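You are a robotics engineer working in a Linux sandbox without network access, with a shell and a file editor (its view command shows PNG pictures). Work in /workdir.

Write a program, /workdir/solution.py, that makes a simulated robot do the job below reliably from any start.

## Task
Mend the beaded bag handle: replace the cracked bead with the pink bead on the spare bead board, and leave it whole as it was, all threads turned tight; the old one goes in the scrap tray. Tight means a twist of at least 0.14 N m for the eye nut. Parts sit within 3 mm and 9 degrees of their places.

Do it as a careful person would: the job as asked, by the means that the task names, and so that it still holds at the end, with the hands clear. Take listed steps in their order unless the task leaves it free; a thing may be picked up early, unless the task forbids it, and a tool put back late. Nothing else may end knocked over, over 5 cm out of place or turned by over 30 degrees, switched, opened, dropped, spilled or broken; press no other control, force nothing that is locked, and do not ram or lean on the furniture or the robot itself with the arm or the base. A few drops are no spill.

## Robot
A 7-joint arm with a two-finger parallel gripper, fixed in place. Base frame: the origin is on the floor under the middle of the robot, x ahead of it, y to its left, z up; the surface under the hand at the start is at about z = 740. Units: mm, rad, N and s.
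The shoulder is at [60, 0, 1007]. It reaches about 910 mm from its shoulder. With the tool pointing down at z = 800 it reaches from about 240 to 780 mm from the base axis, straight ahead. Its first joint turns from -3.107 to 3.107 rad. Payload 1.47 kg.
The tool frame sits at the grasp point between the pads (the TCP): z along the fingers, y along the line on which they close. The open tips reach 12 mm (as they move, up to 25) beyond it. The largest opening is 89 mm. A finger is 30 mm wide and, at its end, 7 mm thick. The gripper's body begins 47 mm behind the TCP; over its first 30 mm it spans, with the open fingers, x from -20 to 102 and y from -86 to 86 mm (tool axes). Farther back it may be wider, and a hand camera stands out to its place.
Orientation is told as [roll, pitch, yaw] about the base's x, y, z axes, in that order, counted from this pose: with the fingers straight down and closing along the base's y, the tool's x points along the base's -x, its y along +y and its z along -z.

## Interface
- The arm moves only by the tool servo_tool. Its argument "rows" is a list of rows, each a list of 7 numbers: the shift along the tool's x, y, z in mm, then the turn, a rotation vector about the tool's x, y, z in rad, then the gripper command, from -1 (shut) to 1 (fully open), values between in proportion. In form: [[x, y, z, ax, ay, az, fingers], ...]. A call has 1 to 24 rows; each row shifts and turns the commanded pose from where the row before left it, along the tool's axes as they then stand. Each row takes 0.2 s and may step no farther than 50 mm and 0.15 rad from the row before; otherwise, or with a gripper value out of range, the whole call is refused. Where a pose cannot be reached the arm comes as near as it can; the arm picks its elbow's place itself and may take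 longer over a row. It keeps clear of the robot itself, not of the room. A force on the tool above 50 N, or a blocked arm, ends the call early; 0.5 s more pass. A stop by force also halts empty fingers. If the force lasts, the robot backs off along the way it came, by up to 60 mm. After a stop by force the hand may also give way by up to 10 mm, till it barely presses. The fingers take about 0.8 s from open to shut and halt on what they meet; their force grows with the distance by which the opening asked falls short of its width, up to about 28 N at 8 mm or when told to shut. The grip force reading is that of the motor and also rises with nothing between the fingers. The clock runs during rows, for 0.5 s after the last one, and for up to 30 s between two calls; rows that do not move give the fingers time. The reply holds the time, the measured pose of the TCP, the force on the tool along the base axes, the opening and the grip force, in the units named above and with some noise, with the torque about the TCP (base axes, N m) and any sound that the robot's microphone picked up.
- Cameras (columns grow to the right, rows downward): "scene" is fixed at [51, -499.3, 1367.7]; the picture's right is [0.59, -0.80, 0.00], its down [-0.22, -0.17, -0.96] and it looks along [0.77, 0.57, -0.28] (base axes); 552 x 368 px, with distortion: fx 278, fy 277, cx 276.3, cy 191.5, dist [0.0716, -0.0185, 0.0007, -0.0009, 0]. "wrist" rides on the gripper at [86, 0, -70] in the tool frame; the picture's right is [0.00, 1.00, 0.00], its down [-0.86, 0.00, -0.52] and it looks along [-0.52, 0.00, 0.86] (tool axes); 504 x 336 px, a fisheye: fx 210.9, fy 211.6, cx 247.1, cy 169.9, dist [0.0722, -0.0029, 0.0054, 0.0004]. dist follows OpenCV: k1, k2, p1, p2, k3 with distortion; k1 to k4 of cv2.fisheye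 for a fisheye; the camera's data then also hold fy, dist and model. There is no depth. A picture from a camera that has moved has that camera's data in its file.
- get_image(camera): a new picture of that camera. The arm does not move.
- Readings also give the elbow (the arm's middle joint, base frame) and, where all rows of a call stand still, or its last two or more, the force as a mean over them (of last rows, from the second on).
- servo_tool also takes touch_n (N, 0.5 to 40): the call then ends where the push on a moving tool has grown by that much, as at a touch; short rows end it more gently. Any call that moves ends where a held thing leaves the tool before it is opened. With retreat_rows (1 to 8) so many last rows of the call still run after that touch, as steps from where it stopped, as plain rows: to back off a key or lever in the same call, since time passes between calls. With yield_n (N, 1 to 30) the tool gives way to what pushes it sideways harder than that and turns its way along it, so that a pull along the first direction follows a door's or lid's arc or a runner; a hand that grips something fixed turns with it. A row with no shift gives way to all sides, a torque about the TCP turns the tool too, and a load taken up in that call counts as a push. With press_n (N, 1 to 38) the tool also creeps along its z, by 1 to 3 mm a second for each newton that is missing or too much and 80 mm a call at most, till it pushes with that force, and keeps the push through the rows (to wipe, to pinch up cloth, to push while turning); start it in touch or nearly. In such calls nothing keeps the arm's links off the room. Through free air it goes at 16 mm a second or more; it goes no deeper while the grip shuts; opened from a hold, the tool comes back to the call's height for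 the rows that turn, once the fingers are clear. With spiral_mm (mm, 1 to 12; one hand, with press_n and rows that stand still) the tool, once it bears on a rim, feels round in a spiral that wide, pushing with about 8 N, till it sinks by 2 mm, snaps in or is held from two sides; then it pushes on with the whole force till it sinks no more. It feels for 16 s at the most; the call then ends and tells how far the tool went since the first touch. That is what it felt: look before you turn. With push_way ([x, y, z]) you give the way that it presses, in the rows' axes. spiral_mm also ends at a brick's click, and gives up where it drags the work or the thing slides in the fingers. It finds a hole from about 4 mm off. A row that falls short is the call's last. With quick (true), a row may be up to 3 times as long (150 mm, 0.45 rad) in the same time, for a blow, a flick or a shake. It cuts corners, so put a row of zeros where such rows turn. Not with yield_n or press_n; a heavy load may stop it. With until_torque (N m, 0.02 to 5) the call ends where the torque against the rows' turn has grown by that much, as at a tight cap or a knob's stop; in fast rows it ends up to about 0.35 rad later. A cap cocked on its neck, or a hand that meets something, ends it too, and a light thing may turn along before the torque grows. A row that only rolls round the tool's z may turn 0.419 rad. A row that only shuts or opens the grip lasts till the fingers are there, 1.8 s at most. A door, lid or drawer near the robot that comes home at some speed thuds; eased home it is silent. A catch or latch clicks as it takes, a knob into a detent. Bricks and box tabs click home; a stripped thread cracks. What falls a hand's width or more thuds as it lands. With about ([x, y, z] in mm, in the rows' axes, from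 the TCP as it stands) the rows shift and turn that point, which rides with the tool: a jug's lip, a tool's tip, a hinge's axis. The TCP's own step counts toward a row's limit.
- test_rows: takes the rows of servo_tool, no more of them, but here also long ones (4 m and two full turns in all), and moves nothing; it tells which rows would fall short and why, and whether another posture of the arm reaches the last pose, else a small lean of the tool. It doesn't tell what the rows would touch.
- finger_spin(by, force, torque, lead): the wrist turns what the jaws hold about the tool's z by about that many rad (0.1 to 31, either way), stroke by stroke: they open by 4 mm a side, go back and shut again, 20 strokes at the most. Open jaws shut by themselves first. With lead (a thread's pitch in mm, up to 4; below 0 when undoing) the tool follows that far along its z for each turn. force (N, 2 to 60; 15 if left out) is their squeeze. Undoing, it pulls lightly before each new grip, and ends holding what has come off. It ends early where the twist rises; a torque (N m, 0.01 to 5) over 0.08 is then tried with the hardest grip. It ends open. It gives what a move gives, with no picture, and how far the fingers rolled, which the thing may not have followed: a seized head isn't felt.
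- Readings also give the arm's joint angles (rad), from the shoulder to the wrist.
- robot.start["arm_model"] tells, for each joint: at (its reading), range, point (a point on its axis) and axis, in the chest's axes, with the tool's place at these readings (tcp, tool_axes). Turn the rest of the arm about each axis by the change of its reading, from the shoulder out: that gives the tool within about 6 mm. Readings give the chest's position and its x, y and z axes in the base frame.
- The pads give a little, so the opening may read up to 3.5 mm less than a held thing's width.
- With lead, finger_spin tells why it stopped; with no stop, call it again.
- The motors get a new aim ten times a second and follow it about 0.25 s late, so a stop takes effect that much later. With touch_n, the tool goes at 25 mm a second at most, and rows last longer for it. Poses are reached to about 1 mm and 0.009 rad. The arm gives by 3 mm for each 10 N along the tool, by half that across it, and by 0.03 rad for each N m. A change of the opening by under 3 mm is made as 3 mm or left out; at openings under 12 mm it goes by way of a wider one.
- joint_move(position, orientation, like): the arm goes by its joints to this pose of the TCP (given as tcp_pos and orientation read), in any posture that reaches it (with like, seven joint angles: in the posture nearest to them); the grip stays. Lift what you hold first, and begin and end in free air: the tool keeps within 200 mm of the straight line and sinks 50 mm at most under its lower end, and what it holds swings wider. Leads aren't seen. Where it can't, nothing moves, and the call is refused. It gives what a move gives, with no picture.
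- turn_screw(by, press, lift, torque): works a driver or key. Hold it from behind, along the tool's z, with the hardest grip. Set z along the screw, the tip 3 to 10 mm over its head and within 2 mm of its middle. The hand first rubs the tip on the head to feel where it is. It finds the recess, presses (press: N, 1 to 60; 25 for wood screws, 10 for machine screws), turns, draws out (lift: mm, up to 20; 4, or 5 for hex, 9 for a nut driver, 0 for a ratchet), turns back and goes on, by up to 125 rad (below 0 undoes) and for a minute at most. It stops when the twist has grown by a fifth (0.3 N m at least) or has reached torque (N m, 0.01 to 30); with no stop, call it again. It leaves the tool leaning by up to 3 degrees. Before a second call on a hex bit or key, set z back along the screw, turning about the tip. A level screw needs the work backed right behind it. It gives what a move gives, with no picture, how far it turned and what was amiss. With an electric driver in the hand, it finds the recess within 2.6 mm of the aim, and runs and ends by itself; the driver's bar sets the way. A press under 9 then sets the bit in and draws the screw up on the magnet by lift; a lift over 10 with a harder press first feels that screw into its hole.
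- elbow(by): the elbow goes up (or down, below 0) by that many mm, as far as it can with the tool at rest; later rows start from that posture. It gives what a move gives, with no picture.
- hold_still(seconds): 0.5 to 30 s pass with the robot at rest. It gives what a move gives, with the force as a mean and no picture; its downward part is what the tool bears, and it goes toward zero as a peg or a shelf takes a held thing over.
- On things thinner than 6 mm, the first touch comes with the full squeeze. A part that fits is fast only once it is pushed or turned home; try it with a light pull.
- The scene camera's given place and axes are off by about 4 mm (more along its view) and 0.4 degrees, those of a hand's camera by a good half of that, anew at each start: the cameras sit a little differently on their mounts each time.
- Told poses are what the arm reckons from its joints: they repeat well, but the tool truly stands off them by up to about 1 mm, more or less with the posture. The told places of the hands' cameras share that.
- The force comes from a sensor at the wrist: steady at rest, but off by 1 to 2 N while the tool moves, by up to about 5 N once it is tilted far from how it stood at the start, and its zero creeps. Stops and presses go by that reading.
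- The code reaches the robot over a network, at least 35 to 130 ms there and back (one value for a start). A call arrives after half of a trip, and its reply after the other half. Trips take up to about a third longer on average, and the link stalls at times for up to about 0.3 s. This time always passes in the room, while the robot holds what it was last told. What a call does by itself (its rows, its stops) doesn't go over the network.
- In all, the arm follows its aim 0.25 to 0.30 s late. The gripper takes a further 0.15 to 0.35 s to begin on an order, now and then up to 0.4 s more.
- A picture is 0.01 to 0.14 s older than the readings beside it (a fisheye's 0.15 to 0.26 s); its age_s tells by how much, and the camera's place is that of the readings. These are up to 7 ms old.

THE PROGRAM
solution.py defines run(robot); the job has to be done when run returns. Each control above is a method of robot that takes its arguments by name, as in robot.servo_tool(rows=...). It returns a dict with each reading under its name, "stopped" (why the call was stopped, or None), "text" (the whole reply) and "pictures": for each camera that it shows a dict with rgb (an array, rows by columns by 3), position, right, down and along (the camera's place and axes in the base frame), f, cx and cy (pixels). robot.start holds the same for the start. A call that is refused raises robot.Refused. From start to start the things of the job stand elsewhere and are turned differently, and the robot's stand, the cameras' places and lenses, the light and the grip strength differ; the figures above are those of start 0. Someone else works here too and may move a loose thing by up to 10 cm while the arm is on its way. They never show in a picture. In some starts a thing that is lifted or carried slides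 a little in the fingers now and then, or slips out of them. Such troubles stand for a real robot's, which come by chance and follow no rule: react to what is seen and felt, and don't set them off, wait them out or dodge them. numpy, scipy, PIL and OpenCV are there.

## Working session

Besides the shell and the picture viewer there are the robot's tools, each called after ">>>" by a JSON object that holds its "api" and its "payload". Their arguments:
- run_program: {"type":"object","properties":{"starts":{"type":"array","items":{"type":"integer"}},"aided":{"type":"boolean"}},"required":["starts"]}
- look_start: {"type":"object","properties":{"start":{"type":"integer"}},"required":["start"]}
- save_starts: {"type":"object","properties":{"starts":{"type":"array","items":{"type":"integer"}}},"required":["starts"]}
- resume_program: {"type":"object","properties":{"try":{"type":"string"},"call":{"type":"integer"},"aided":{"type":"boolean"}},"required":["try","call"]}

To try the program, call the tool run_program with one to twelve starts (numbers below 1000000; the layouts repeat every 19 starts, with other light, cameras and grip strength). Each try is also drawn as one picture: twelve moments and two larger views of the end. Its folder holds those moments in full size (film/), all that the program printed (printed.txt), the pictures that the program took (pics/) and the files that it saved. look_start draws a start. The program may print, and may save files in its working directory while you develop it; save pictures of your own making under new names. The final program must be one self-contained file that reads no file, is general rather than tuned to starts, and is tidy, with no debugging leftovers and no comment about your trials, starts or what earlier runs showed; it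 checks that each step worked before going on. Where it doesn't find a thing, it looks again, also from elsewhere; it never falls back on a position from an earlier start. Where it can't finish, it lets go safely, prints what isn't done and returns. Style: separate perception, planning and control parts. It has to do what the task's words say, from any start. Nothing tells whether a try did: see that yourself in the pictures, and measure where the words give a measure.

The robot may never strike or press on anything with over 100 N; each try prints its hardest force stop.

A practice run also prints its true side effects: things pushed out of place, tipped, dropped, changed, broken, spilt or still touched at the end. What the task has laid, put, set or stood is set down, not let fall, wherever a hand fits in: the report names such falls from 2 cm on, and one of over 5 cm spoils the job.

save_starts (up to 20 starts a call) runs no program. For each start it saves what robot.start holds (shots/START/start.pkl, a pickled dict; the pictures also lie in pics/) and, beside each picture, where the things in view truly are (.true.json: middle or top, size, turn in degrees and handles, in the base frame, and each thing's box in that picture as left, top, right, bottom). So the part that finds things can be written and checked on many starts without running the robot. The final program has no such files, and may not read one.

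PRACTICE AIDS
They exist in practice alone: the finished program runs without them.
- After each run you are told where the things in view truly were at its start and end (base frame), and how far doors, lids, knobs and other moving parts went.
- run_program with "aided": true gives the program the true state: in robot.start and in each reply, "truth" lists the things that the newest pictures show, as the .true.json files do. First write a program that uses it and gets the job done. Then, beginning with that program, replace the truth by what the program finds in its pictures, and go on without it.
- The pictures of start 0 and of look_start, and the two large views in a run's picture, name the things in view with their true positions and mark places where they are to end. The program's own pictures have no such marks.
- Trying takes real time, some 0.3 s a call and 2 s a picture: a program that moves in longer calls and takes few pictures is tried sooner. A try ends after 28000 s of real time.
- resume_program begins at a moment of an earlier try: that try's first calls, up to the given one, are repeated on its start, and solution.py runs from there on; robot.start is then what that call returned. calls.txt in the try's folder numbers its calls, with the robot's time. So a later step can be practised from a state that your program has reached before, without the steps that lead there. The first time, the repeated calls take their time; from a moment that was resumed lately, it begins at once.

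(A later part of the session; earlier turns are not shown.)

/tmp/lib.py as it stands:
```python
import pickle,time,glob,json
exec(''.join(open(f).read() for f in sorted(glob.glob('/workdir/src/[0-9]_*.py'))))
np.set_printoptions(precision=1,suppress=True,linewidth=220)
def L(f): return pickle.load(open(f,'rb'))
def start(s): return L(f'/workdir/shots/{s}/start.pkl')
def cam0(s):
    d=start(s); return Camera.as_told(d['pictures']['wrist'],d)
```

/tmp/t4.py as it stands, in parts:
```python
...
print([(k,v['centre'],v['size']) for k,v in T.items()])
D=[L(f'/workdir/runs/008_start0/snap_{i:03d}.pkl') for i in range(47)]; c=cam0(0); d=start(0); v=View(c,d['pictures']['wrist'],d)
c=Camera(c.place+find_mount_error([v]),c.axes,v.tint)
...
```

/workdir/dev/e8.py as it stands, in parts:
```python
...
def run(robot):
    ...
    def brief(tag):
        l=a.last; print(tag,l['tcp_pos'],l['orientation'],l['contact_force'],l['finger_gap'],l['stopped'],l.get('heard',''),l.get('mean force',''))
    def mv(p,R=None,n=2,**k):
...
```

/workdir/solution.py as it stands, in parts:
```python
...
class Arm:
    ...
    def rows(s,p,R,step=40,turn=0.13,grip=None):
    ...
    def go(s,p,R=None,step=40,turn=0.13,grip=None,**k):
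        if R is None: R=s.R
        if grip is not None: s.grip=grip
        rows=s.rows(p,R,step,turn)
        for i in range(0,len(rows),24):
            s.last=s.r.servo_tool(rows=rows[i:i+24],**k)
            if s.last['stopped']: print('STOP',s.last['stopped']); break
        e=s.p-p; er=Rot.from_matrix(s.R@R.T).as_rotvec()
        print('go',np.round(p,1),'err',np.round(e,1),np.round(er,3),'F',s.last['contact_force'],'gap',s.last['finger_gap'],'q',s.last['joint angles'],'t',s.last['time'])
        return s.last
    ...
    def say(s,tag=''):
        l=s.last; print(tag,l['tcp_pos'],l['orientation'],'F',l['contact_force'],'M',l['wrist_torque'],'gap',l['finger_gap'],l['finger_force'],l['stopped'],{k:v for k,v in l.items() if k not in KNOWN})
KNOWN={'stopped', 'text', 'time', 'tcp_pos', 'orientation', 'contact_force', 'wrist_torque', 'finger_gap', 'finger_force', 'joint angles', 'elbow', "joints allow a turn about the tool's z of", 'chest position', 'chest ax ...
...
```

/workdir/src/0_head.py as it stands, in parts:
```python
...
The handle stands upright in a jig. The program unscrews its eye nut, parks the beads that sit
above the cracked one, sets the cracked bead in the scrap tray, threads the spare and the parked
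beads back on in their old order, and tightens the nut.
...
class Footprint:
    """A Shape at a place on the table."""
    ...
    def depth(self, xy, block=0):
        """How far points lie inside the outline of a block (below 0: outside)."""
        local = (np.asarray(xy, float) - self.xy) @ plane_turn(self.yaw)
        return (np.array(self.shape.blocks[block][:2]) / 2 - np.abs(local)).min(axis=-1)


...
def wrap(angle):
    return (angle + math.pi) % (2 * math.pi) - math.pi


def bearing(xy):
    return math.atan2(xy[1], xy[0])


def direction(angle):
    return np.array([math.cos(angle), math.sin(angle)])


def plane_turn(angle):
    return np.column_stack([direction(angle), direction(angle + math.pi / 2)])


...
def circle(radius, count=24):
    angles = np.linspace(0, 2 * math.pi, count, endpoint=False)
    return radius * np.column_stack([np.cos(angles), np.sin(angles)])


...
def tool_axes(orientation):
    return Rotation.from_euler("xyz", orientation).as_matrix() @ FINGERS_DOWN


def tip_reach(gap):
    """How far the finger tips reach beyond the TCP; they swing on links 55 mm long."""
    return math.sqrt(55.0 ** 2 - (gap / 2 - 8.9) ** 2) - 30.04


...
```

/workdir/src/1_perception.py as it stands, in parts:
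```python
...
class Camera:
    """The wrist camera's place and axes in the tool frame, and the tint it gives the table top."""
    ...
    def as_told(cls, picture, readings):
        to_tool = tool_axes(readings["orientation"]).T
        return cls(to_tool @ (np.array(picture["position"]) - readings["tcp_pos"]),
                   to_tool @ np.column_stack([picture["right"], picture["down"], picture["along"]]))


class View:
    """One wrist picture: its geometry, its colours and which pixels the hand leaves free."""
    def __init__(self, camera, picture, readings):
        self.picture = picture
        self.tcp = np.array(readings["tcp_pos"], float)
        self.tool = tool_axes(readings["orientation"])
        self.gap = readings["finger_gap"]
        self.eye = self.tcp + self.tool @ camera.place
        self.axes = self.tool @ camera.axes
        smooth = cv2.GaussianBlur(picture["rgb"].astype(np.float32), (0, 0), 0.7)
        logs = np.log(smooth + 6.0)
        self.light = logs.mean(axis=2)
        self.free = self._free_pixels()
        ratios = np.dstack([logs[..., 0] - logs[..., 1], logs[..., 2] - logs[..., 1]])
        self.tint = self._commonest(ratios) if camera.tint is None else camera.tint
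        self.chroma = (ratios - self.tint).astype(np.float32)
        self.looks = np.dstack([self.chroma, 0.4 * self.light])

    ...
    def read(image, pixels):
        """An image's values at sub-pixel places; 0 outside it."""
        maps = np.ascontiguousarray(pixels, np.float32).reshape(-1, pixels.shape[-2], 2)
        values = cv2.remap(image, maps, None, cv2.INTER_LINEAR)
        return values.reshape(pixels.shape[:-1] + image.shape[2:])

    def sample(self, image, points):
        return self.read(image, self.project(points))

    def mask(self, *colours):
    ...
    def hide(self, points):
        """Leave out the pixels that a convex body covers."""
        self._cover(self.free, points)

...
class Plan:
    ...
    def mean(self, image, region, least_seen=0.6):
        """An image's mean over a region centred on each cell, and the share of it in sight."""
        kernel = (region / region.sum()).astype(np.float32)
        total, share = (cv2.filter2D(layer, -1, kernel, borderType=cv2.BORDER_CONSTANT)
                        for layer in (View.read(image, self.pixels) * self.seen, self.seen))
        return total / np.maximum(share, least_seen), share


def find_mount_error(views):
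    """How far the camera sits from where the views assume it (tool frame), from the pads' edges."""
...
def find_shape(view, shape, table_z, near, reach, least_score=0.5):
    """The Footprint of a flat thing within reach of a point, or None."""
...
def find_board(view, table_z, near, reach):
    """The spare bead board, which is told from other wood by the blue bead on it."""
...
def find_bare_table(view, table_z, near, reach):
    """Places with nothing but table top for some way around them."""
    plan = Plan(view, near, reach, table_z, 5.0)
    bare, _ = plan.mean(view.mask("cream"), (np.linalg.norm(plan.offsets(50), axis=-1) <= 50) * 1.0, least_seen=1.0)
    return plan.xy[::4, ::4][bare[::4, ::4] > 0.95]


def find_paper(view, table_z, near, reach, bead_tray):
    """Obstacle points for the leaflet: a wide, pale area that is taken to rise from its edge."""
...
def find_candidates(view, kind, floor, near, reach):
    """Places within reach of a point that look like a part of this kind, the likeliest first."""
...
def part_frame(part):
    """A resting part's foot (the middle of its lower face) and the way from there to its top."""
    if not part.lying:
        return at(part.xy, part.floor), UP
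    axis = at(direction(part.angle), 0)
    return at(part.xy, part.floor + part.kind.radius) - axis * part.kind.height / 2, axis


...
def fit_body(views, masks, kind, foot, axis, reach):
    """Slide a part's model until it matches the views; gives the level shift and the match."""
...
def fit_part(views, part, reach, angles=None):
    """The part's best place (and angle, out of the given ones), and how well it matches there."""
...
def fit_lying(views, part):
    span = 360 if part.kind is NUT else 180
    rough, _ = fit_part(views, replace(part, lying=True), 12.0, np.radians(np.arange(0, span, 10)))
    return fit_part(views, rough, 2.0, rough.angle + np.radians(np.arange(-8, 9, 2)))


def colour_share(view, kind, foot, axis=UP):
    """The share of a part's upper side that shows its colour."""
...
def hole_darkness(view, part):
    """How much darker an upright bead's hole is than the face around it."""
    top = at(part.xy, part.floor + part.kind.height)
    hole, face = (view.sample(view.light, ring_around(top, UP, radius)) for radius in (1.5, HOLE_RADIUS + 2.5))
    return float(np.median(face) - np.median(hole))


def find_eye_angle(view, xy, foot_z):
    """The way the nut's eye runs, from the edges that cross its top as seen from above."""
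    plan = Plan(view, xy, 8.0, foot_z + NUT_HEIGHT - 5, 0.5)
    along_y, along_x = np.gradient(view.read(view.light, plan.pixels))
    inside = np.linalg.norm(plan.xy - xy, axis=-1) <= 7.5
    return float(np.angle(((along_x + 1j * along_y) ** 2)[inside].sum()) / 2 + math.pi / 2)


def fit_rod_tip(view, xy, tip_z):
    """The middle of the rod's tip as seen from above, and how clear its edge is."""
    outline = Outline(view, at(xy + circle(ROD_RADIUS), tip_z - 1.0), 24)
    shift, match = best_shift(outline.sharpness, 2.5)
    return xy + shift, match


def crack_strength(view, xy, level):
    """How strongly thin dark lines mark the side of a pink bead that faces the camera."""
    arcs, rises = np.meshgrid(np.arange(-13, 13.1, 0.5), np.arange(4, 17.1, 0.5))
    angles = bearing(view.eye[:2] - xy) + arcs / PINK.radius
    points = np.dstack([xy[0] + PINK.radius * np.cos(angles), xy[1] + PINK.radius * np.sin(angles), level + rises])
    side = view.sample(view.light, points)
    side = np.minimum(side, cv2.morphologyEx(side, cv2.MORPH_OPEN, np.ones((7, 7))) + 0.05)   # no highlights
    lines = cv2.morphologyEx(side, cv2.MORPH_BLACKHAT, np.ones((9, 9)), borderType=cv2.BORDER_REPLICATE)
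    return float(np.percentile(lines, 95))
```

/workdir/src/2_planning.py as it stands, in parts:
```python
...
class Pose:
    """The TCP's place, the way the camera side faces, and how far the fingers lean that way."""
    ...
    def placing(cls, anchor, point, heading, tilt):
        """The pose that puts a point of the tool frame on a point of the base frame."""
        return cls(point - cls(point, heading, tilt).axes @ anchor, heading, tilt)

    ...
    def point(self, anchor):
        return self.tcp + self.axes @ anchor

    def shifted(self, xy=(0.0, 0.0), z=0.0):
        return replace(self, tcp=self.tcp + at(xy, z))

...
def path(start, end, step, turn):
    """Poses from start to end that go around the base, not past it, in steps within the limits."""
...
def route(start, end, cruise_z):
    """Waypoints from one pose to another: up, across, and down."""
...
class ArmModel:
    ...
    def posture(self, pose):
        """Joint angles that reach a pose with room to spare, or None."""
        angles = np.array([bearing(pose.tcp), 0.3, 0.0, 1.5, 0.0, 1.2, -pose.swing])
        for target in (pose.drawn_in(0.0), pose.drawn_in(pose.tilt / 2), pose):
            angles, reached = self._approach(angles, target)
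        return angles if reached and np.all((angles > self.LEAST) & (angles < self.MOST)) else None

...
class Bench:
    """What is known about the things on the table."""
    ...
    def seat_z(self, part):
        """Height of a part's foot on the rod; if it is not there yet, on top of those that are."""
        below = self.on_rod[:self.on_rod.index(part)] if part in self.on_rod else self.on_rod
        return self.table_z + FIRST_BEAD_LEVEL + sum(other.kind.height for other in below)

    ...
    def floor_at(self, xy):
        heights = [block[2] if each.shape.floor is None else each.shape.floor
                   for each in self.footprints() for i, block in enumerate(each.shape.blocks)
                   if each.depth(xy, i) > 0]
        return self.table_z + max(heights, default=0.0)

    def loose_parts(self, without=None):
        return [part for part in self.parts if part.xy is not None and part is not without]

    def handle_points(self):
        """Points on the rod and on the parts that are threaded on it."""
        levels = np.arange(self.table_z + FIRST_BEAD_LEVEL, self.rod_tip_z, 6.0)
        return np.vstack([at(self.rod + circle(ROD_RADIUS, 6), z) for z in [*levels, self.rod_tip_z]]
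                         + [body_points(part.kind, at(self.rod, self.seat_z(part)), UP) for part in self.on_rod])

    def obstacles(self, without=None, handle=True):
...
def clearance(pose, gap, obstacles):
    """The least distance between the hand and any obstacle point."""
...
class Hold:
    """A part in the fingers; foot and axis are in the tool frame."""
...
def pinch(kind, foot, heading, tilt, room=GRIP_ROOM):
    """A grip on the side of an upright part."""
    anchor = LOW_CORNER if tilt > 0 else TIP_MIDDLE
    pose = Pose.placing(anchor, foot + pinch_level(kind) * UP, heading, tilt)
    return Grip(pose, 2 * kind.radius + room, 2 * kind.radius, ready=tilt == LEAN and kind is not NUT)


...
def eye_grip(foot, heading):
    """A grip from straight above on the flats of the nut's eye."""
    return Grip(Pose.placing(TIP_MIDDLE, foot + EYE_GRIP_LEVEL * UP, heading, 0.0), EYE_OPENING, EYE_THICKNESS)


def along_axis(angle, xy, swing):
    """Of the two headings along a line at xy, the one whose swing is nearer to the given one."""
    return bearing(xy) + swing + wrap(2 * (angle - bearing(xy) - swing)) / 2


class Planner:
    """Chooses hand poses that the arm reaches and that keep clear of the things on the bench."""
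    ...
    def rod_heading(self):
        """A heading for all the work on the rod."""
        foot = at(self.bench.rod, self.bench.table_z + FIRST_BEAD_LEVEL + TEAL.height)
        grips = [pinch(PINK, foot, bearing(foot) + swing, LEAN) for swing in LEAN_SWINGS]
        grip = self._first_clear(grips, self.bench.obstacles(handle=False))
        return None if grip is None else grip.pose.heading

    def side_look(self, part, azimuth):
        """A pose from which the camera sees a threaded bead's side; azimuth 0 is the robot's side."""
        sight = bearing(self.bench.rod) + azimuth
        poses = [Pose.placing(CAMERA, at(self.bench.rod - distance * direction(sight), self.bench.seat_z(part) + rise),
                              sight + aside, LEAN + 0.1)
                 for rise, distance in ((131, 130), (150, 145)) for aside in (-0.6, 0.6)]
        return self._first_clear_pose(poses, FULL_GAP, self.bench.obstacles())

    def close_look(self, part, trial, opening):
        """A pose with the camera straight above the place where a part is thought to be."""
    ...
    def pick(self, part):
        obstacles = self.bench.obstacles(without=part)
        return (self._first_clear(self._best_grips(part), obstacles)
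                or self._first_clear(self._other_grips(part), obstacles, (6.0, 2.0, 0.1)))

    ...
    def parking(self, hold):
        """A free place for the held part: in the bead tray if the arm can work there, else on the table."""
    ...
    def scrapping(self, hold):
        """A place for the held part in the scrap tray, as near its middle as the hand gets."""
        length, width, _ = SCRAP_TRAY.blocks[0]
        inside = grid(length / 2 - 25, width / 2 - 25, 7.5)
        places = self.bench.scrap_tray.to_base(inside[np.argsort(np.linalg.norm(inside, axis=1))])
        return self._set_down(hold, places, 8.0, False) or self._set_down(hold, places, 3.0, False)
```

View /tmp/m.png

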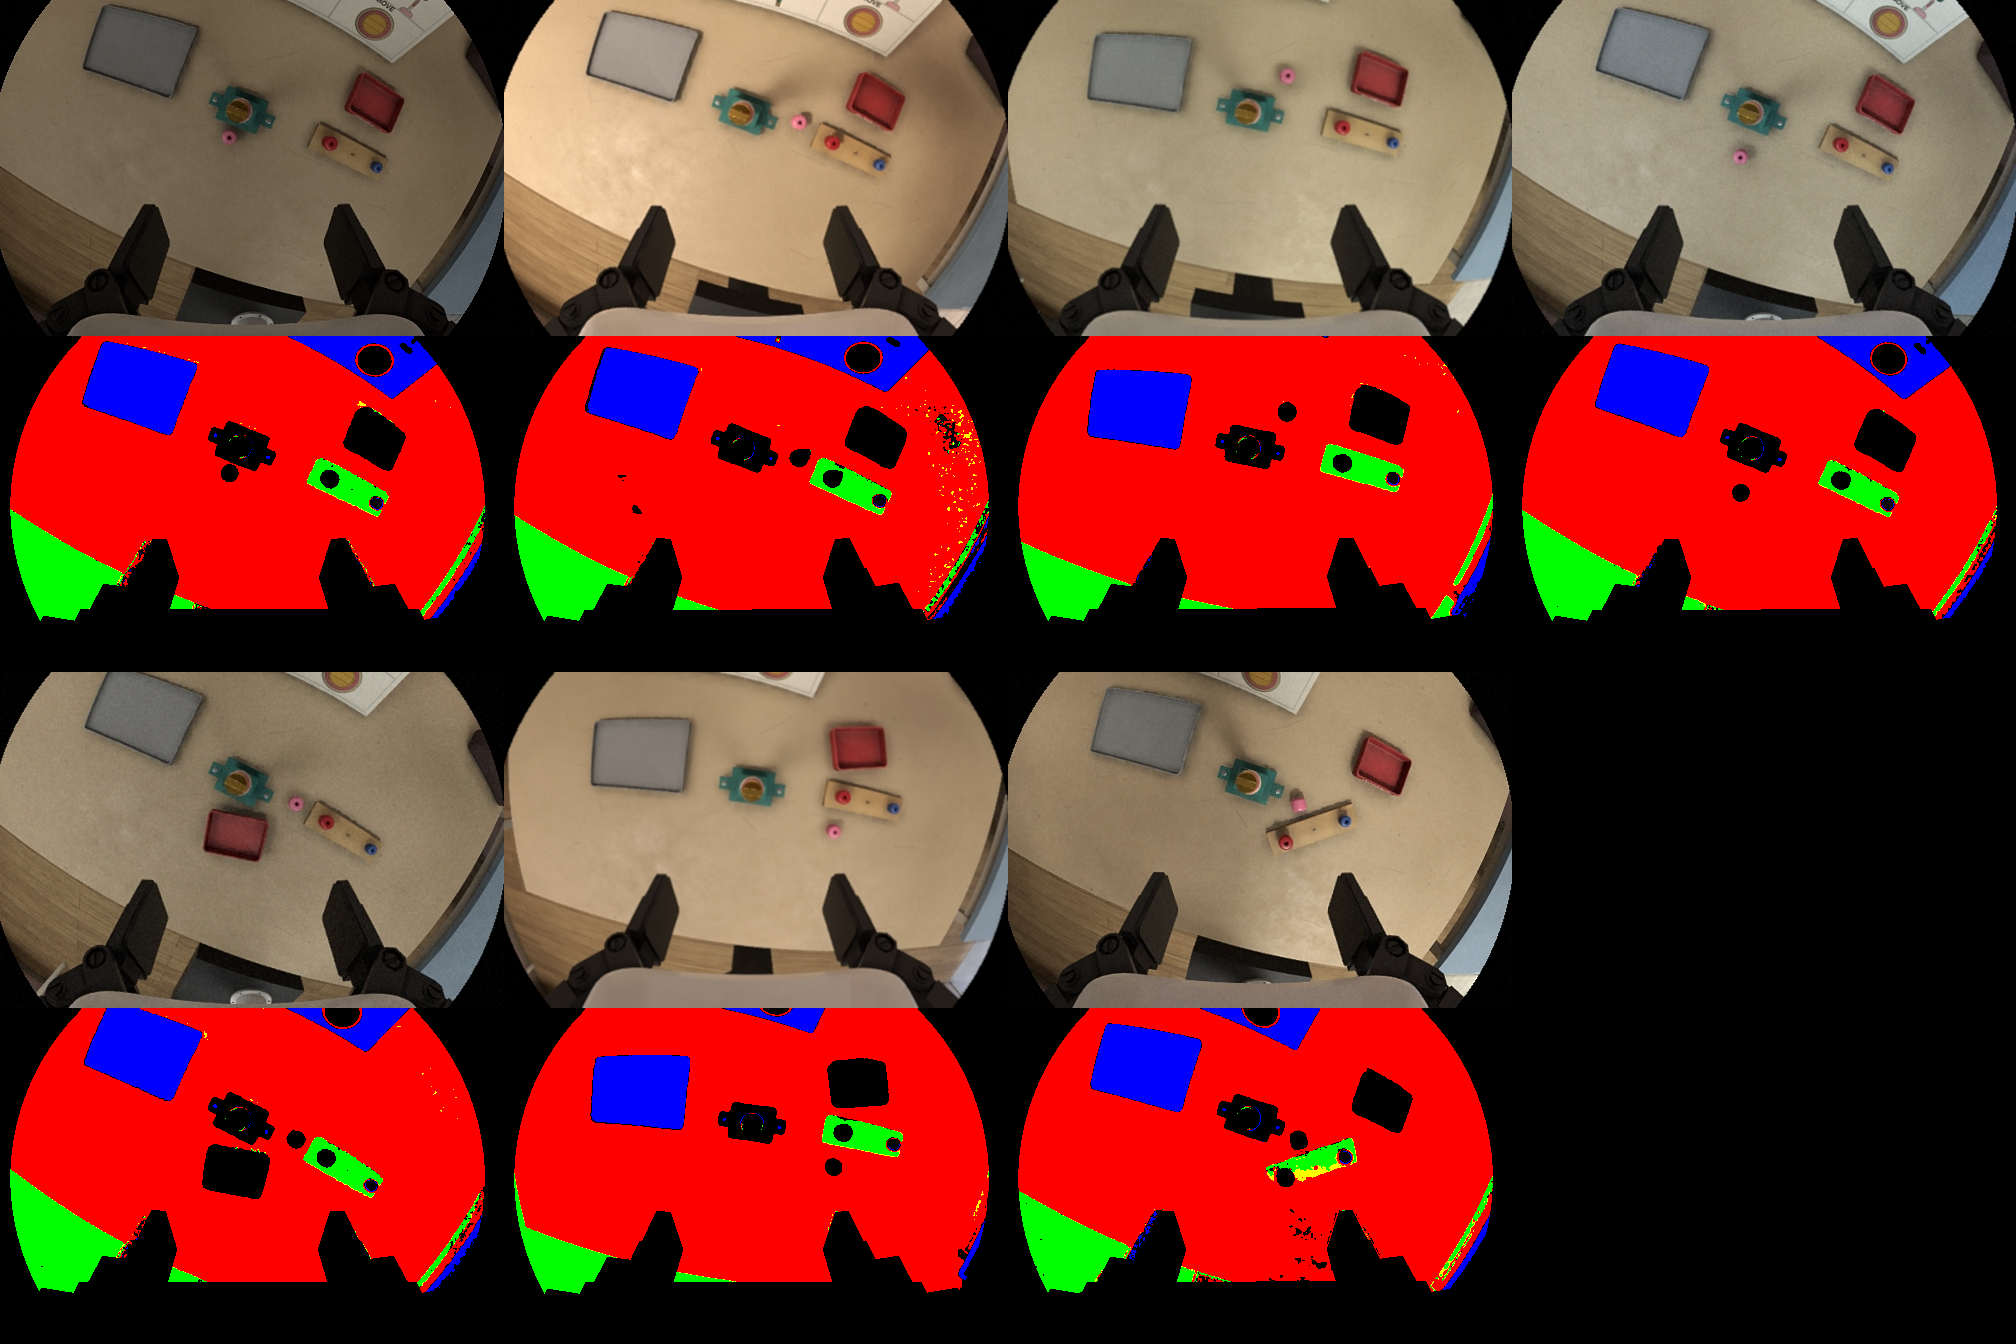

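```bash
cd /workdir; python3 - <<'E'
s=open('/workdir/src/1_perception.py').read()
old=s[s.index('def find_eye_angle'):s.index('def fit_rod_tip')]
new='''def find_eye_angle(view, xy, foot_z):
    """The way the nut's eye runs, from the straight edges that cross its top as seen from above."""
    angles = np.radians(np.arange(180))
    along, across = np.meshgrid(np.arange(-7, 7.1, 0.5), np.arange(-5.5, 5.6, 0.5))
    points = [xy + np.dstack([along, across]) @ plane_turn(angle).T for angle in angles]
    profiles = view.sample(view.light, at(points, foot_z + NUT_HEIGHT)).mean(axis=2)
    return float(angles[np.argmax((np.diff(profiles, axis=1) ** 2).sum(axis=1))])


'''
s=s.replace(old,new)
s=s.replace('''def crack_strength(''','''def recognise(view, trial):
    """The part near a trial place, standing or lying, as seen from above; None if it is not there."""
    upright, match = fit_part([view], replace(trial, lying=False), 9.0)
    if trial.kind is NUT:
        upright.angle = find_eye_angle(view, upright.xy, upright.floor)
    else:
        match += float(np.clip(hole_darkness(view, upright) - 0.5, -0.5, 0.3))
    best, match = max((upright, match), fit_lying([view], trial), key=lambda result: result[1])
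    return best if match > 1.1 and colour_share(view, best.kind, *part_frame(best)) > 0.5 else None


def crack_strength(''')
open('/workdir/src/1_perception.py','w').write(s)
E
cat > src/3_control.py <<'E'

# ======================================================================================
# Control
# ======================================================================================

class Setback(Exception):
    """A step went wrong in a way that another attempt may mend."""


class GiveUp(Exception):
    """The job cannot be finished."""


class Hand:
    """Moves the tool and the fingers, takes pictures, and notices when a held part is lost."""

    def __init__(self, robot):
        self.robot = robot
        self.readings = robot.start
        self.camera = Camera.as_told(robot.start["pictures"]["wrist"], robot.start)
        self.opening = FULL_GAP
        self.hold = None
        self._aim_where_it_is()

    @property
    def gap(self):
        return self.readings["finger_gap"]

    @property
    def measured(self):
        return Pose.measured(self.readings)

    def _aim_where_it_is(self):
        self.pose = self.measured
        self._aim = self.pose.tcp, tool_axes(self.readings["orientation"])

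    def _row(self, shift=np.zeros(3), turn=np.zeros(3)):
        return [*map(float, shift), *map(float, turn), float(np.clip(2 * self.opening / FULL_GAP - 1, -1, 1))]

    def _take(self, readings):
        self.readings = readings
        if self.hold is not None and self.gap < self.hold.gap - min(4.0, self.hold.gap / 2):
            self._aim_where_it_is()
            name, self.hold = self.hold.part.name, None
            raise Setback(f"the {name} slipped out of the fingers")

    def _follow(self, poses, **stops):
        """Run through poses; tells whether the robot stopped on the way."""
        for first in range(0, len(poses), 24):
            (tcp, axes), rows = self._aim, []
            for self.pose in poses[first:first + 24]:
                turn = Rotation.from_matrix(axes.T @ self.pose.axes).as_rotvec()
                rows.append(self._row(axes.T @ (self.pose.tcp - tcp), turn))
                tcp, axes = self.pose.tcp, self.pose.axes
            self._take(self.robot.servo_tool(rows=rows, **stops))
            miss = self.measured.tcp - tcp
            twist = Rotation.from_matrix(axes.T @ tool_axes(self.readings["orientation"])).as_rotvec()
            if self.readings["stopped"]:
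                self._aim_where_it_is()
                return True
            if np.linalg.norm(miss) > 5 or np.linalg.norm(twist) > 0.06:
                self._aim_where_it_is()
                raise Setback("the arm fell short of a pose")
            self._aim = tcp + 0.3 * miss, axes @ Rotation.from_rotvec(0.3 * twist).as_matrix()
        return False

    def move(self, *waypoints, step=35.0, turn=0.12):
        poses = [self.pose]
        for waypoint in waypoints:
            poses += path(poses[-1], waypoint, step, turn)
        if self._follow(poses[1:]):
            raise Setback(f"the hand was stopped: {self.readings['stopped']}")

    def feel(self, target, force=3.0, step=1.5):
        """Go slowly to a pose; tells whether the hand touched something on the way."""
        return self._follow(path(self.pose, target, step, 0.1), touch_n=force)

    def twist(self, angle, rise=0.0, step=0.2, **stops):
        """Turn the upright tool about its axis; tells whether a stop ended the turn."""
        target = replace(self.pose.shifted(z=rise), heading=self.pose.heading + angle)
        return self._follow(path(self.pose, target, 5.0, step), **stops)

    def jump(self, pose, posture):
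        """Go through free air by the joints, into a given posture."""
        self._take(self.robot.joint_move(position=[float(value) for value in pose.tcp], orientation=pose.orientation,
                                         like=[float(angle) for angle in posture]))
        self._aim_where_it_is()

    def open(self, opening):
        self.hold = None
        if abs(opening - self.opening) > 1:
            self.opening = opening
            self._take(self.robot.servo_tool(rows=[self._row()]))

    def shut_on(self, width):
        """Shut the fingers; tells whether they met something of that width."""
        self.open(0.0)
        return width - 2.5 < self.gap < width + 1.5

    def rest(self):
        """Let the arm settle; gives the upward force on the tool."""
        self._take(self.robot.hold_still(seconds=0.5))
        return self.readings.get("mean force", self.readings["contact_force"])[2]

    def torque(self):
        """The torque about the vertical on the resting tool."""
        self.rest()
        return self.readings["wrist_torque"][2]

    def look(self):
        self.rest()
        return View(self.camera, self.robot.get_image(camera="wrist")["pictures"]["wrist"], self.readings)


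class Scout:
    """Takes the hand where it has to look, and keeps the Bench up to date."""

    def __init__(self, hand, bench, planner):
        self.hand, self.bench, self.planner = hand, bench, planner

    def travel(self, target):
        self.hand.move(*route(self.hand.pose, target, self.bench.cruise_z))

    def look_from(self, pose, opening):
        """Go to a pose with empty fingers, and take a picture there."""
        if np.linalg.norm(pose.tcp[:2] - self.hand.pose.tcp[:2]) > 15:
            self.hand.move(self.hand.pose.above(self.bench.cruise_z))
        self.hand.open(opening)
        self.travel(pose)
        return self.hand.look()

    def overview(self, xy):
        """A wide look down on a place, in which the handle counts as hidden."""
        view = self.look_from(self.planner.overview(xy), FULL_GAP)
        view.hide(self.bench.handle_points())
        return view

    def survey(self):
        """Find the jig and what stands around it."""
        hand, bench = self.hand, self.bench
        first = View(hand.camera, hand.robot.start["pictures"]["wrist"], hand.robot.start)
        rough = find_shape(first, JIG, bench.table_z, first.eye[:2], 650.0, least_score=0.3)
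        places = [600.0 * direction(angle) for angle in (0.0, 0.7, -0.7, 1.4, -1.4)]
        for place in places if rough is None else [rough.xy] + places:
            pose = self.planner.overview(place)
            hand.jump(pose, self.planner.arm.posture(pose))
            view = hand.look()
            bench.jig = find_shape(view, JIG, bench.table_z, place, 300.0, least_score=0.4)
            if bench.jig is not None:
                break
        else:
            raise GiveUp("the jig was not found")
        hand.camera = Camera(hand.camera.place + find_mount_error([first, view]), hand.camera.axes, view.tint)
        bench.rod = bench.jig.xy
        for place in self._places_around(bench.rod):
            view = self.overview(place)
            self._note_furniture(view, place)
            if not len(bench.bare_table):
                bench.bare_table = find_bare_table(view, bench.table_z, bench.rod, 280.0)
            if bench.spare.xy is None:
                self._note_spare(view, place)
            if bench.scrap_tray is not None and bench.spare.xy is not None:
                return
        raise GiveUp("the scrap tray or the spare bead was not found")

    @staticmethod
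    def _places_around(xy):
        """Places to look at: this one first, then others further and further off."""
        radius = np.linalg.norm(xy)
        return [xy] + [(radius + outward) * direction(bearing(xy) + aside / radius)
                       for outward, aside in ((-200, 0), (0, -220), (0, 220), (170, 0),
                                              (-200, -330), (-200, 330), (100, -450), (100, 450))]

    def _note_furniture(self, view, near):
        bench = self.bench
        bench.bead_tray = find_shape(view, BEAD_TRAY, bench.table_z, near, 330.0, 0.7) or bench.bead_tray
        bench.scrap_tray = find_shape(view, SCRAP_TRAY, bench.table_z, near, 400.0, 0.6) or bench.scrap_tray
        bench.board = find_board(view, bench.table_z, near, 400.0) or bench.board
        self._note_paper(view)

    def _note_paper(self, view):
        bench = self.bench
        bench.paper = np.vstack([bench.paper, find_paper(view, bench.table_z, bench.rod, 450.0, bench.bead_tray)])

    def _note_spare(self, view, near):
        for xy in self._unclaimed(view, self.bench.spare, near, 400.0)[:1]:
            self.bench.spare.xy, self.bench.spare.floor = xy, self.bench.floor_at(xy)

    def _unclaimed(self, view, part, near, reach):
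        """Places that look like the part, leaving out other parts of its colour and the leaflet's pictures."""
        bench = self.bench
        others = [other.xy for other in bench.loose_parts(without=part) if other.kind.colour == part.kind.colour]
        known = np.vstack([bench.paper[:, :2], np.reshape(others, (-1, 2))])
        return [xy for xy in find_candidates(view, part.kind, bench.floor_at(near), near, reach)
                if np.linalg.norm(known - xy, axis=1).min(initial=99.0) > 15]

    def measure_handle(self, heading):
        """Look down on the handle for the rod's place and the way the nut's eye runs."""
        bench, nut = self.bench, self.bench.nut
        for _ in range(4):
            view = self.look_from(Pose.placing(LOW_CORNER, at(bench.rod, bench.top_z + 15), heading, LEAN), FULL_GAP)
            seen, match = fit_part([view], replace(nut, xy=bench.rod, floor=bench.seat_z(nut)), 8.0)
            shift, bench.rod = np.linalg.norm(seen.xy - bench.rod), seen.xy
            if shift < 2 and match > 1.2:
                nut.angle = find_eye_angle(view, seen.xy, seen.floor)
                self._note_paper(view)
                return
        raise GiveUp("the eye nut was not found on top of the handle")

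    def find_cracked_bead(self):
        pink = [part for part in self.bench.on_rod if part.kind is PINK]
        marks = np.zeros(len(pink))
        for azimuth in (0.0, -0.9, 0.9, -1.5, 1.5):
            for index, part in enumerate(pink):
                pose = self.planner.side_look(part, azimuth)
                if pose is not None:
                    view = self.look_from(pose, FULL_GAP)
                    marks[index] = max(marks[index], crack_strength(view, self.bench.rod, self.bench.seat_z(part)))
            if marks.min() > 0 and marks.max() > max(0.06, 1.8 * marks.min()):
                return pink[int(np.argmax(marks))]
        raise GiveUp("no crack was seen on any bead")

    def locate(self, part):
        """Find a loose part and how it rests, searching the table if it is not where it was left."""
        if part.xy is not None and self._inspect(part, part.xy):
            return
        last_known = self.hand.pose.tcp[:2] if part.xy is None else part.xy
        part.xy = None
        for place in self._places_around(last_known):
            view = self.overview(place)
            self._note_furniture(view, place)
            if any(self._inspect(part, xy) for xy in self._unclaimed(view, part, place, 300.0)[:3]):
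                return
        raise GiveUp(f"the {part.name} was not found")

    def _inspect(self, part, xy):
        """Look closely at a place; if the part is there, note how it rests."""
        opening = 2 * part.kind.radius + 2.5 * GRIP_ROOM
        for _ in range(3):
            trial = replace(part, xy=xy, floor=self.bench.floor_at(xy))
            pose = self.planner.close_look(part, trial, opening)
            if pose is None:
                return False
            view = self.look_from(pose, opening)
            for trial.xy in self._unclaimed(view, part, xy, 35.0)[:1] + [xy]:
                seen = recognise(view, replace(trial, floor=self.bench.floor_at(trial.xy)))
                if seen is not None:
                    break
            else:
                return False
            if np.linalg.norm(seen.xy - xy) < 6:
                part.xy, part.floor, part.lying, part.angle = seen.xy, seen.floor, seen.lying, seen.angle
                return True
            xy = seen.xy
        return False

    def find_scrap_tray(self):
        """Look again for the scrap tray, with whatever is in the hand."""
        for place in self._places_around(self.bench.scrap_tray.xy):
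            self.travel(self.planner.overview(place, height=340.0))
            seen = find_shape(self.hand.look(), SCRAP_TRAY, self.bench.table_z, place, 250.0, 0.6)
            if seen is not None:
                self.bench.scrap_tray = seen
                return
        raise GiveUp("the scrap tray was not found")


class Mender:
    """The steps of the job."""
    ATTEMPTS = 7
    TIGHT = 0.21              # N m: half as much again as is asked
    WIND_UP = 0.5             # how far the nut turns from snug to tight
    HEAVY = 1.3               # N: more than the nut weighs, less than the whole handle

    def __init__(self, robot):
        self.hand, self.bench = Hand(robot), Bench()
        self.planner = Planner(robot.start, self.bench)
        self.scout = Scout(self.hand, self.bench, self.planner)
        self.heading = None           # of the hand, for all leaning work on the rod
        self.eye_angle = None         # as the nut was found
        self.nut_turns = 0.0          # how far the nut is undone
        self.rod_sightings = []
        self.to_do = ["the whole job"]

    # ---- the job ----

    def mend(self):
        bench = self.bench
        cracked = self._with_retries(self._size_up)
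        cracked.name = "cracked bead"
        above = bench.on_rod[bench.on_rod.index(cracked) + 1:]
        steps = ([(f"take off the {part.name}", part, self._park) for part in reversed(above)]
                 + [("put the cracked bead in the scrap tray", cracked, self._scrap)]
                 + [(f"thread on the {part.name}", part, self._thread) for part in [bench.spare] + above[:-1]]
                 + [("screw on and tighten the eye nut", bench.nut, self._screw_on)])
        self.to_do = [words for words, _, _ in steps]
        for words, part, deliver in steps:
            self._with_retries(self._carry, part, deliver)
            self.to_do.remove(words)
            print("done:", words)
        self.to_do = ["make sure that the cracked bead is still in the scrap tray"]
        if not self._with_retries(self._in_scrap_tray, cracked):
            self._with_retries(self._carry, cracked, self._scrap)
        self.to_do = []

    def stand_clear(self):
        """Set down what is in the hand, and draw the hand up and back."""
        if self.hand.hold is not None:
            self._recover()
        if self.bench.rod is not None:
            self.scout.look_from(self.planner.overview(0.7 * self.bench.rod), FULL_GAP)

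    def _with_retries(self, step, *arguments):
        for _ in range(self.ATTEMPTS):
            try:
                return step(*arguments)
            except Setback as setback:
                print("setback:", setback)
                self._recover()
        raise GiveUp("too many setbacks in one step")

    def _recover(self):
        """Get back to empty, open fingers above the work."""
        hand, bench = self.hand, self.bench
        for _ in range(3):
            try:
                if hand.hold is not None and hand.hold.part not in bench.on_rod:
                    self._park()
                hand.open(max(hand.opening, 2 * CREAM.radius + GRIP_ROOM) if hand.opening < 1 else hand.opening)
                hand.move(hand.pose.above(bench.cruise_z))
                return
            except Setback as setback:
                print("setback:", setback)
        raise GiveUp("the hand could not be freed")

    def _size_up(self):
        """Learn where everything is; gives the bead that has to go."""
        self.scout.survey()
        self.heading = self.planner.rod_heading()
        if self.heading is None:
            raise GiveUp("the handle is out of reach")
        self.scout.measure_handle(self.heading)
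        self.eye_angle = self.bench.nut.angle
        error = self._feel_handle_top() - self.bench.top_z
        self.bench.table_z += error
        self.bench.spare.floor += error
        return self.scout.find_cracked_bead()

    def _feel_handle_top(self):
        """Touch the top of the nut's eye with shut fingers; gives its height."""
        hand, bench = self.hand, self.bench
        tips = np.array([0.0, 0.0, tip_reach(0.0)])
        start = Pose.placing(tips, at(bench.rod, bench.top_z + 12), along_axis(bench.nut.angle, bench.rod, 0.0), 0.0)
        self.scout.travel(start)
        hand.open(0.0)
        touched = hand.feel(start.shifted(z=-20.0))
        height = hand.measured.point(tips)[2]
        hand.move(start)
        if not touched or abs(height - bench.top_z) > 8:
            raise Setback("the top of the handle was not felt where it should be")
        return height

    def _carry(self, part, deliver):
        """Take a part from wherever it is, and hand it to the next step."""
        try:
            if not (part in self.bench.on_rod and self._take_from_rod(part)):
                self._take_from_table(part, ready=deliver != self._park)
            deliver()
        except Setback:
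            over_rod = np.linalg.norm(self.hand.pose.tcp[:2] - self.bench.rod) < 25
            if self.hand.hold is None and part.xy is None and over_rod and part not in self.bench.on_rod:
                self.bench.on_rod.append(part)         # it may have dropped onto the rod; a grip will tell
            raise

    # ---- taking ----

    def _shut(self, part, grip, foot, axis):
        """Close the fingers on a part; tells whether they hold it."""
        hand = self.hand
        if not hand.shut_on(grip.width):
            hand.open(grip.opening)
            return False
        pose = hand.measured
        between_pads = np.array([1.0, 0.0, 1.0])
        hand.hold = Hold(part, grip, pose.axes.T @ (foot - pose.tcp) * between_pads,
                         pose.axes.T @ axis * between_pads, hand.gap)
        part.xy = None
        return True

    def _lower_to(self, pose):
        """Bring the open fingers down around a part."""
        for force in (4.0, 6.0):
            if not self.hand.feel(pose, force, step=5.0):
                return
        raise Setback("the fingers met something on their way down")

    def _take_from_rod(self, part):
        """Grip the top part of the handle; False if it is not there."""
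        hand, bench = self.hand, self.bench
        if self._unscrew() if part is bench.nut else self._pinch_on_rod(part):
            return True
        hand.move(hand.pose.above(bench.cruise_z))
        bench.on_rod.remove(part)
        return False

    def _pinch_on_rod(self, part):
        bench = self.bench
        over_tip = pinch(part.kind, at(bench.rod, bench.rod_tip_z + 16), self.heading, LEAN)
        xy, match = fit_rod_tip(self.scout.look_from(over_tip.pose, over_tip.opening), bench.rod, bench.rod_tip_z)
        if match > 0.7:
            self.rod_sightings.append(xy)
            bench.rod = np.median(self.rod_sightings, axis=0)
        foot = at(bench.rod, bench.seat_z(part))
        grip = pinch(part.kind, foot, self.heading, LEAN)
        self._lower_to(grip.pose)
        return self._shut(part, grip, foot, UP)

    def _take_from_table(self, part, ready):
        """Pick up a loose part; if it has to be ready for the rod, set it down and take it anew until it is."""
        for _ in range(4):
            if self._pick(part).ready or not ready:
                return
            self._park()
        raise Setback(f"no good grip on the {part.name}")

    def _pick(self, part):
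        hand = self.hand
        self.scout.locate(part)
        grip = self.planner.pick(part)
        if grip is None:
            raise GiveUp(f"the hand cannot get at the {part.name}")
        self.scout.travel(grip.pose.shifted(z=HOVER))
        hand.open(grip.opening)
        self._lower_to(grip.pose)
        seen, match = fit_part([hand.look()], part, 5.0)
        shift = seen.xy - part.xy
        if match < 0.8 or np.linalg.norm(shift) > 4:
            raise Setback(f"the {part.name} is not between the fingers")
        if grip.pose.tilt == LEAN:
            part.xy = seen.xy
            if np.linalg.norm(shift) > 1:
                hand.move(grip.pose.shifted(shift))
        foot, axis = part_frame(part)
        if part.lying and part.kind is not NUT and axis[:2] @ direction(grip.pose.heading) < 0:
            foot, axis = foot + part.kind.height * axis, -axis
        if not self._shut(part, grip, foot, axis):
            raise Setback(f"the fingers missed the {part.name}")
        hand.move(hand.pose.shifted(z=HOVER), step=10.0)
        return grip

    # ---- setting down ----

    def _lift_off_rod(self):
        hand, bench = self.hand, self.bench
        part = hand.hold.part
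        if part in bench.on_rod:
            hand.move(hand.pose.shifted(z=bench.rod_tip_z + 12 - hand.pose.point(hand.hold.foot)[2]), step=8.0)
            bench.on_rod.remove(part)

    def _set_down(self, pose, resting):
        """Lower the held part until it is felt to stand, and let go."""
        hand = self.hand
        part, opening = hand.hold.part, hand.hold.grip.opening
        self.scout.travel(pose.shifted(z=HOVER))
        hand.feel(pose.shifted(z=8.0), 5.0, step=5.0)
        for force in (2.5, 5.0):
            touched = hand.feel(pose.shifted(z=-5.0), force)
            height = hand.measured.tcp[2] - pose.tcp[2]
            if touched and height < 3:
                break
        if not touched or height > 16:
            raise Setback(f"the {part.name} did not come down on the floor of its place")
        hand.open(opening)
        part.xy, part.floor, part.lying, part.angle = resting.xy, resting.floor, resting.lying, resting.angle
        hand.move(hand.pose.shifted(z=HOVER), step=12.0)

    def _park(self):
        self._lift_off_rod()
        plan = self.planner.parking(self.hand.hold)
        if plan is None:
            raise GiveUp(f"there is no free place for the {self.hand.hold.part.name}")
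        self._set_down(*plan)

    def _scrap(self):
        part = self.hand.hold.part
        self._lift_off_rod()
        self.scout.find_scrap_tray()
        plan = self.planner.scrapping(self.hand.hold)
        if plan is None:
            raise GiveUp("the hand cannot get into the scrap tray")
        self._set_down(*plan)
        if not self._in_scrap_tray(part):
            raise Setback(f"the {part.name} is not in the scrap tray")

    def _in_scrap_tray(self, part):
        self.scout.locate(part)
        self.scout.find_scrap_tray()
        return self.bench.scrap_tray.depth(part.xy) > TRAY_WALL

    # ---- onto the rod ----

    def _over_rod(self, z, heading, tilt, aside=(0.0, 0.0)):
        """The pose that has the held part's foot on the rod's line at a height."""
        return Pose.placing(self.hand.hold.foot, at(self.bench.rod + aside, z), heading, tilt)

    def _foot_z(self):
        return self.hand.measured.point(self.hand.hold.foot)[2]

    def _check_hold(self, tolerance):
        """See where the held part sits in the fingers now."""
        hold = self.hand.hold
        view = self.hand.look()
        shift, match = fit_body([view], [view.mask(hold.part.kind.colour)], hold.part.kind,
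                                view.tcp + view.tool @ hold.foot, view.tool @ hold.axis, 6.0)
        if match < 0.8 or np.linalg.norm(shift) > tolerance:
            raise Setback(f"the {hold.part.name} has slid in the fingers")
        return view.tool.T @ at(shift, 0.0)

    def _slip_over_tip(self, heading, tilt, depth, enough):
        """Lower the held part over the rod's tip, trying places around it while it stands on the tip."""
        hand, bench = self.hand, self.bench
        for aside in np.vstack([np.zeros((1, 2)), circle(1.7, 6), circle(3.2, 8)]):
            hand.move(self._over_rod(bench.rod_tip_z + 5, heading, tilt, aside))
            hand.feel(self._over_rod(bench.rod_tip_z - depth, heading, tilt, aside), 2.5)
            if self._foot_z() < bench.rod_tip_z - enough:
                bench.on_rod.append(hand.hold.part)
                return
            hand.move(hand.pose.shifted(z=5.0))
        raise Setback(f"the {hand.hold.part.name} does not go onto the rod")

    def _thread(self):
        hand, bench = self.hand, self.bench
        hold = hand.hold
        seat = bench.seat_z(hold.part)
        if hold.part in bench.on_rod:
            hand.move(hand.pose.shifted(z=8.0), step=4.0)
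        else:
            self.scout.travel(self._over_rod(bench.rod_tip_z + 14, self.heading, LEAN))
            hold.foot += self._check_hold(3.0)
            self._slip_over_tip(self.heading, LEAN, depth=12.0, enough=6.0)
        for force in (3.0, 6.0, 9.0):
            if self._foot_z() > seat + 9:
                hand.feel(self._over_rod(seat + 7, self.heading, LEAN), force + 2, step=5.0)
            touched = hand.feel(self._over_rod(seat - 4, self.heading, LEAN), force)
            if self._foot_z() < seat + 2:
                break
        if not touched or self._foot_z() > seat + 10:
            self._lift_off_rod()
            raise Setback(f"the {hold.part.name} did not come to rest on its seat")
        hand.open(hold.grip.opening)
        hand.move(hand.pose.above(bench.cruise_z), step=20.0)

    # ---- the nut ----

    def _grip_eye(self, heading):
        """Take the eye of the nut on the rod; gives the empty hand's force and torque, or None for no nut."""
        hand, bench = self.hand, self.bench
        foot = at(bench.rod, bench.seat_z(bench.nut) + self.nut_turns * THREAD_PITCH)
        grip = eye_grip(foot, heading)
        if hand.pose.tilt < 0.05 and np.linalg.norm(hand.pose.tcp - grip.pose.tcp) < 6:
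            hand.open(grip.opening)
            hand.twist(grip.pose.swing - hand.pose.swing, step=0.38)
            hand.move(grip.pose)
        else:
            self.scout.travel(grip.pose.above(bench.cruise_z))
            hand.open(grip.opening)
            self._lower_to(grip.pose)
        empty = hand.rest(), hand.readings["wrist_torque"][2]
        return empty if self._shut(bench.nut, grip, foot, UP) else None

    def _turn_nut(self, angle, step=0.2, **stops):
        """Turn the held nut along its thread (above 0 undoes it); tells whether a stop ended the turn."""
        hand, before = self.hand, self.hand.pose.swing
        try:
            return hand.twist(angle, angle / (2 * math.pi) * THREAD_PITCH, step, **stops)
        finally:
            self.nut_turns += (hand.pose.swing - before) / (2 * math.pi)
            self.bench.nut.angle = hand.pose.heading

    def _comes_free(self, empty_force):
        """Pull lightly on the nut: it comes alone, or the loose handle hangs on and is put back."""
        hand, start = self.hand, self.hand.pose
        for rise in (4.0, 8.0):
            hand.move(start.shifted(z=rise), step=1.0)
            if empty_force - hand.rest() > self.HEAVY:
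                hand.move(start, step=1.0)
                return False
        return True

    def _threaded_turns(self):
        return (self.bench.rod_tip_z - THREAD_LEAD_IN - self.bench.seat_z(self.bench.nut)) / THREAD_PITCH

    def _unscrew(self):
        """Undo the nut in half turns and end holding it; False if it is not on the rod."""
        hand, bench = self.hand, self.bench
        full = self._threaded_turns()
        for _ in range(round(2 * full) + 8):
            empty = self._grip_eye(along_axis(bench.nut.angle, bench.rod, -0.3))
            if empty is None:
                return False
            self._turn_nut(math.pi / 2 - hand.pose.swing)
            self.nut_turns = min(self.nut_turns, full)
            if self.nut_turns > full - 1.2 and self._comes_free(empty[0]):
                return True
        raise GiveUp("the eye nut does not come off")

    def _screw_on(self):
        hand, bench = self.hand, self.bench
        heading = along_axis(self.eye_angle + self.WIND_UP, bench.rod, 1.0)
        if bench.nut in bench.on_rod:
            self._lift_off_rod()
        self.scout.travel(self._over_rod(bench.rod_tip_z + 12, heading, 0.0))
        self._check_hold(3.0)
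        empty_force = hand.rest() + 0.5
        self._slip_over_tip(heading, 0.0, depth=THREAD_LEAD_IN + 3, enough=THREAD_LEAD_IN / 2)
        self.nut_turns = self._threaded_turns()
        self._turn_nut(-math.pi / 2 - hand.pose.swing)
        if self._comes_free(empty_force):
            self._lift_off_rod()
            raise Setback("the nut's thread did not bite")
        for _ in range(round(2 * self._threaded_turns()) + 6):
            empty = self._grip_eye(along_axis(bench.nut.angle, bench.rod, math.pi / 2))
            if empty is None:
                raise Setback("the fingers missed the nut's eye")
            if self._turn_nut(-math.pi / 2 - hand.pose.swing, until_torque=0.08) and self._tighten(empty[1]):
                break
        else:
            raise Setback("the nut does not get tight")
        hand.open(EYE_OPENING)
        hand.move(hand.pose.above(bench.cruise_z), step=10.0)
        self.nut_turns = 0.0
        if abs(self._feel_handle_top() - bench.top_z) > 1.5:
            raise Setback("the handle is not as long as it was")

    def _tighten(self, empty_torque):
        """Turn the snug nut on in small steps; tells whether it got tight within this stroke."""
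        hand = self.hand
        while hand.pose.swing > -2.6:
            torque = hand.torque() - empty_torque
            if torque >= self.TIGHT:
                print(f"the eye nut is tight at {torque:.2f} N m")
                return True
            self._turn_nut(-float(np.clip(2 * (self.TIGHT - torque), 0.05, 0.15)), step=0.04)
        return False


def run(robot):
    mender = Mender(robot)
    try:
        mender.mend()
    except (GiveUp, Setback, robot.Refused) as trouble:
        print("giving up:", trouble)
    try:
        mender.stand_clear()
    except (GiveUp, Setback, robot.Refused) as trouble:
        print("could not stand clear:", trouble)
    print("not done: " + "; ".join(mender.to_do) if mender.to_do else "the handle is mended")
E
cat > dev/debug_tail.py <<'E'


# ---- development only ----
import pickle as _pickle, sys as _sys
np.set_printoptions(precision=1, suppress=True, linewidth=200)
_log = open("log.txt", "w")
def _say(*a): print(*a, file=_log, flush=True)
_n = [0]; _calls = [0]
_look = Hand.look
def _look2(self):
    self.rest()
    r = self.robot.get_image(camera="wrist"); pic = r["pictures"]["wrist"]
    who = "/".join(_sys._getframe(i).f_code.co_name for i in (3, 2, 1))
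    d = {k: v for k, v in self.readings.items() if k not in ("pictures", "truth", "text")}
    d.update(pic=pic, truth=r.get("truth", []), tag=who, camera=(self.camera.place, self.camera.axes, self.camera.tint),
             hold=None if self.hold is None else (self.hold.part.name, self.hold.foot.copy(), self.hold.axis.copy()))
    _pickle.dump(d, open(f"snap_{_n[0]:03d}.pkl", "wb"))
    _say(f"LOOK {_n[0]} {who} t={d['time']} tcp={d['tcp_pos']} q={np.array(d['joint angles'])}")
    if self.hold is not None:
        foot = self.measured.point(self.hold.foot); mid = foot + self.measured.axes @ self.hold.axis * (NUT_HEIGHT if self.hold.part.kind is NUT else self.hold.part.kind.height) / 2
        for t in d["truth"]:
            if "centre" in t and "rod" not in t["name"] and np.linalg.norm(np.array(t["centre"]) - mid) < 15:
                _say("   held truth", t["name"], np.array(t["centre"]) - mid, {k: t[k] for k in ("tilt", "yaw") if k in t})
    _n[0] += 1; _look2.truth = d["truth"]
    return View(self.camera, pic, self.readings)
Hand.look = _look2
def _trace(owner, name, show=lambda a, r: r):
    f = globals()[name] if owner is None else getattr(owner, name)
    def g(*a, **k):
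        try: r = f(*a, **k)
        except Exception as e:
            _say(" ", name, "raised", repr(e)); raise
        s = show(a, r)
        if s is not None: _say(" ", name, s)
        return r
    if owner is None: globals()[name] = g
    else: setattr(owner, name, g)
def _near(xy):
    T = [t for t in getattr(_look2, "truth", []) if "centre" in t]
    if not T: return ""
    t = min(T, key=lambda t: np.linalg.norm(np.array(t["centre"][:2]) - xy))
    return f"| truth {t['name']} err {xy - np.array(t['centre'][:2])} z {t['centre'][2]} yaw {t.get('yaw')} tilt {t.get('tilt')}"
def _part(p): return "None" if p is None else f"{p.name} {p.xy} floor {p.floor:.0f} lying {p.lying} {math.degrees(p.angle):.0f} {_near(p.xy)}"
_trace(None, "recognise", lambda a, r: _part(r))
_trace(None, "fit_rod_tip", lambda a, r: f"{r[0]} {r[1]:.2f} {_near(r[0])}")
_trace(None, "crack_strength", lambda a, r: f"{r:.3f}")
_trace(None, "find_mount_error")
_trace(None, "find_eye_angle", lambda a, r: f"{math.degrees(r):.0f}")
_trace(None, "fit_body", lambda a, r: f"{a[2].name} {r[0]} {r[1]:.2f}" if _sys._getframe(2).f_code.co_name == "_check_hold" or _sys._getframe(3).f_code.co_name in ("_pick", "measure_handle") else None)
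_trace(Hand, "feel", lambda a, r: f"{r} off {a[0].measured.tcp - a[1].tcp} F {a[0].readings['contact_force']}" if r else None)
_trace(Hand, "shut_on", lambda a, r: f"{r} {a[0].gap} of {a[1]}")
_trace(Hand, "torque", lambda a, r: f"{r} heading {math.degrees(a[0].pose.heading):.0f}")
_trace(Hand, "_take", lambda a, r: f"STOP {a[1]['stopped']} {a[1].get('heard', '')}" if (a[1]["stopped"] and "touch" not in a[1]["stopped"]) or a[1].get("heard") else None)
_trace(Hand, "move", lambda a, r: None)
_trace(Hand, "rest", lambda a, r: f"{r}" if _sys._getframe(2).f_code.co_name in ("_comes_free", "_screw_on") else None)
_trace(Mender, "_comes_free", lambda a, r: f"{r} empty {a[1]} turns {a[0].nut_turns:.2f}")
_trace(Mender, "_feel_handle_top", lambda a, r: f"{r:.2f}")
_trace(Mender, "_slip_over_tip", lambda a, r: f"in at {a[0]._foot_z():.1f}")
_trace(Mender, "_carry", lambda a, r: f"=== {a[1].name} {a[2].__name__} t={a[0].hand.readings['time']}")
_trace(Planner, "pick", lambda a, r: "None" if r is None else f"swing {r.pose.swing:.2f} tilt {r.pose.tilt:.2f} ready {r.ready}")
_trace(Planner, "_set_down", lambda a, r: "None" if r is None else f"{r[1].xy} floor {r[1].floor:.0f} swing {r[0].swing:.2f} tilt {r[0].tilt:.2f} lying {r[1].lying}")
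E
cat > dev/build.sh <<'E'
#!/bin/bash
# usage: build.sh [debug] [extra files]
cd /workdir
cat src/[0-9]_*.py > solution.py
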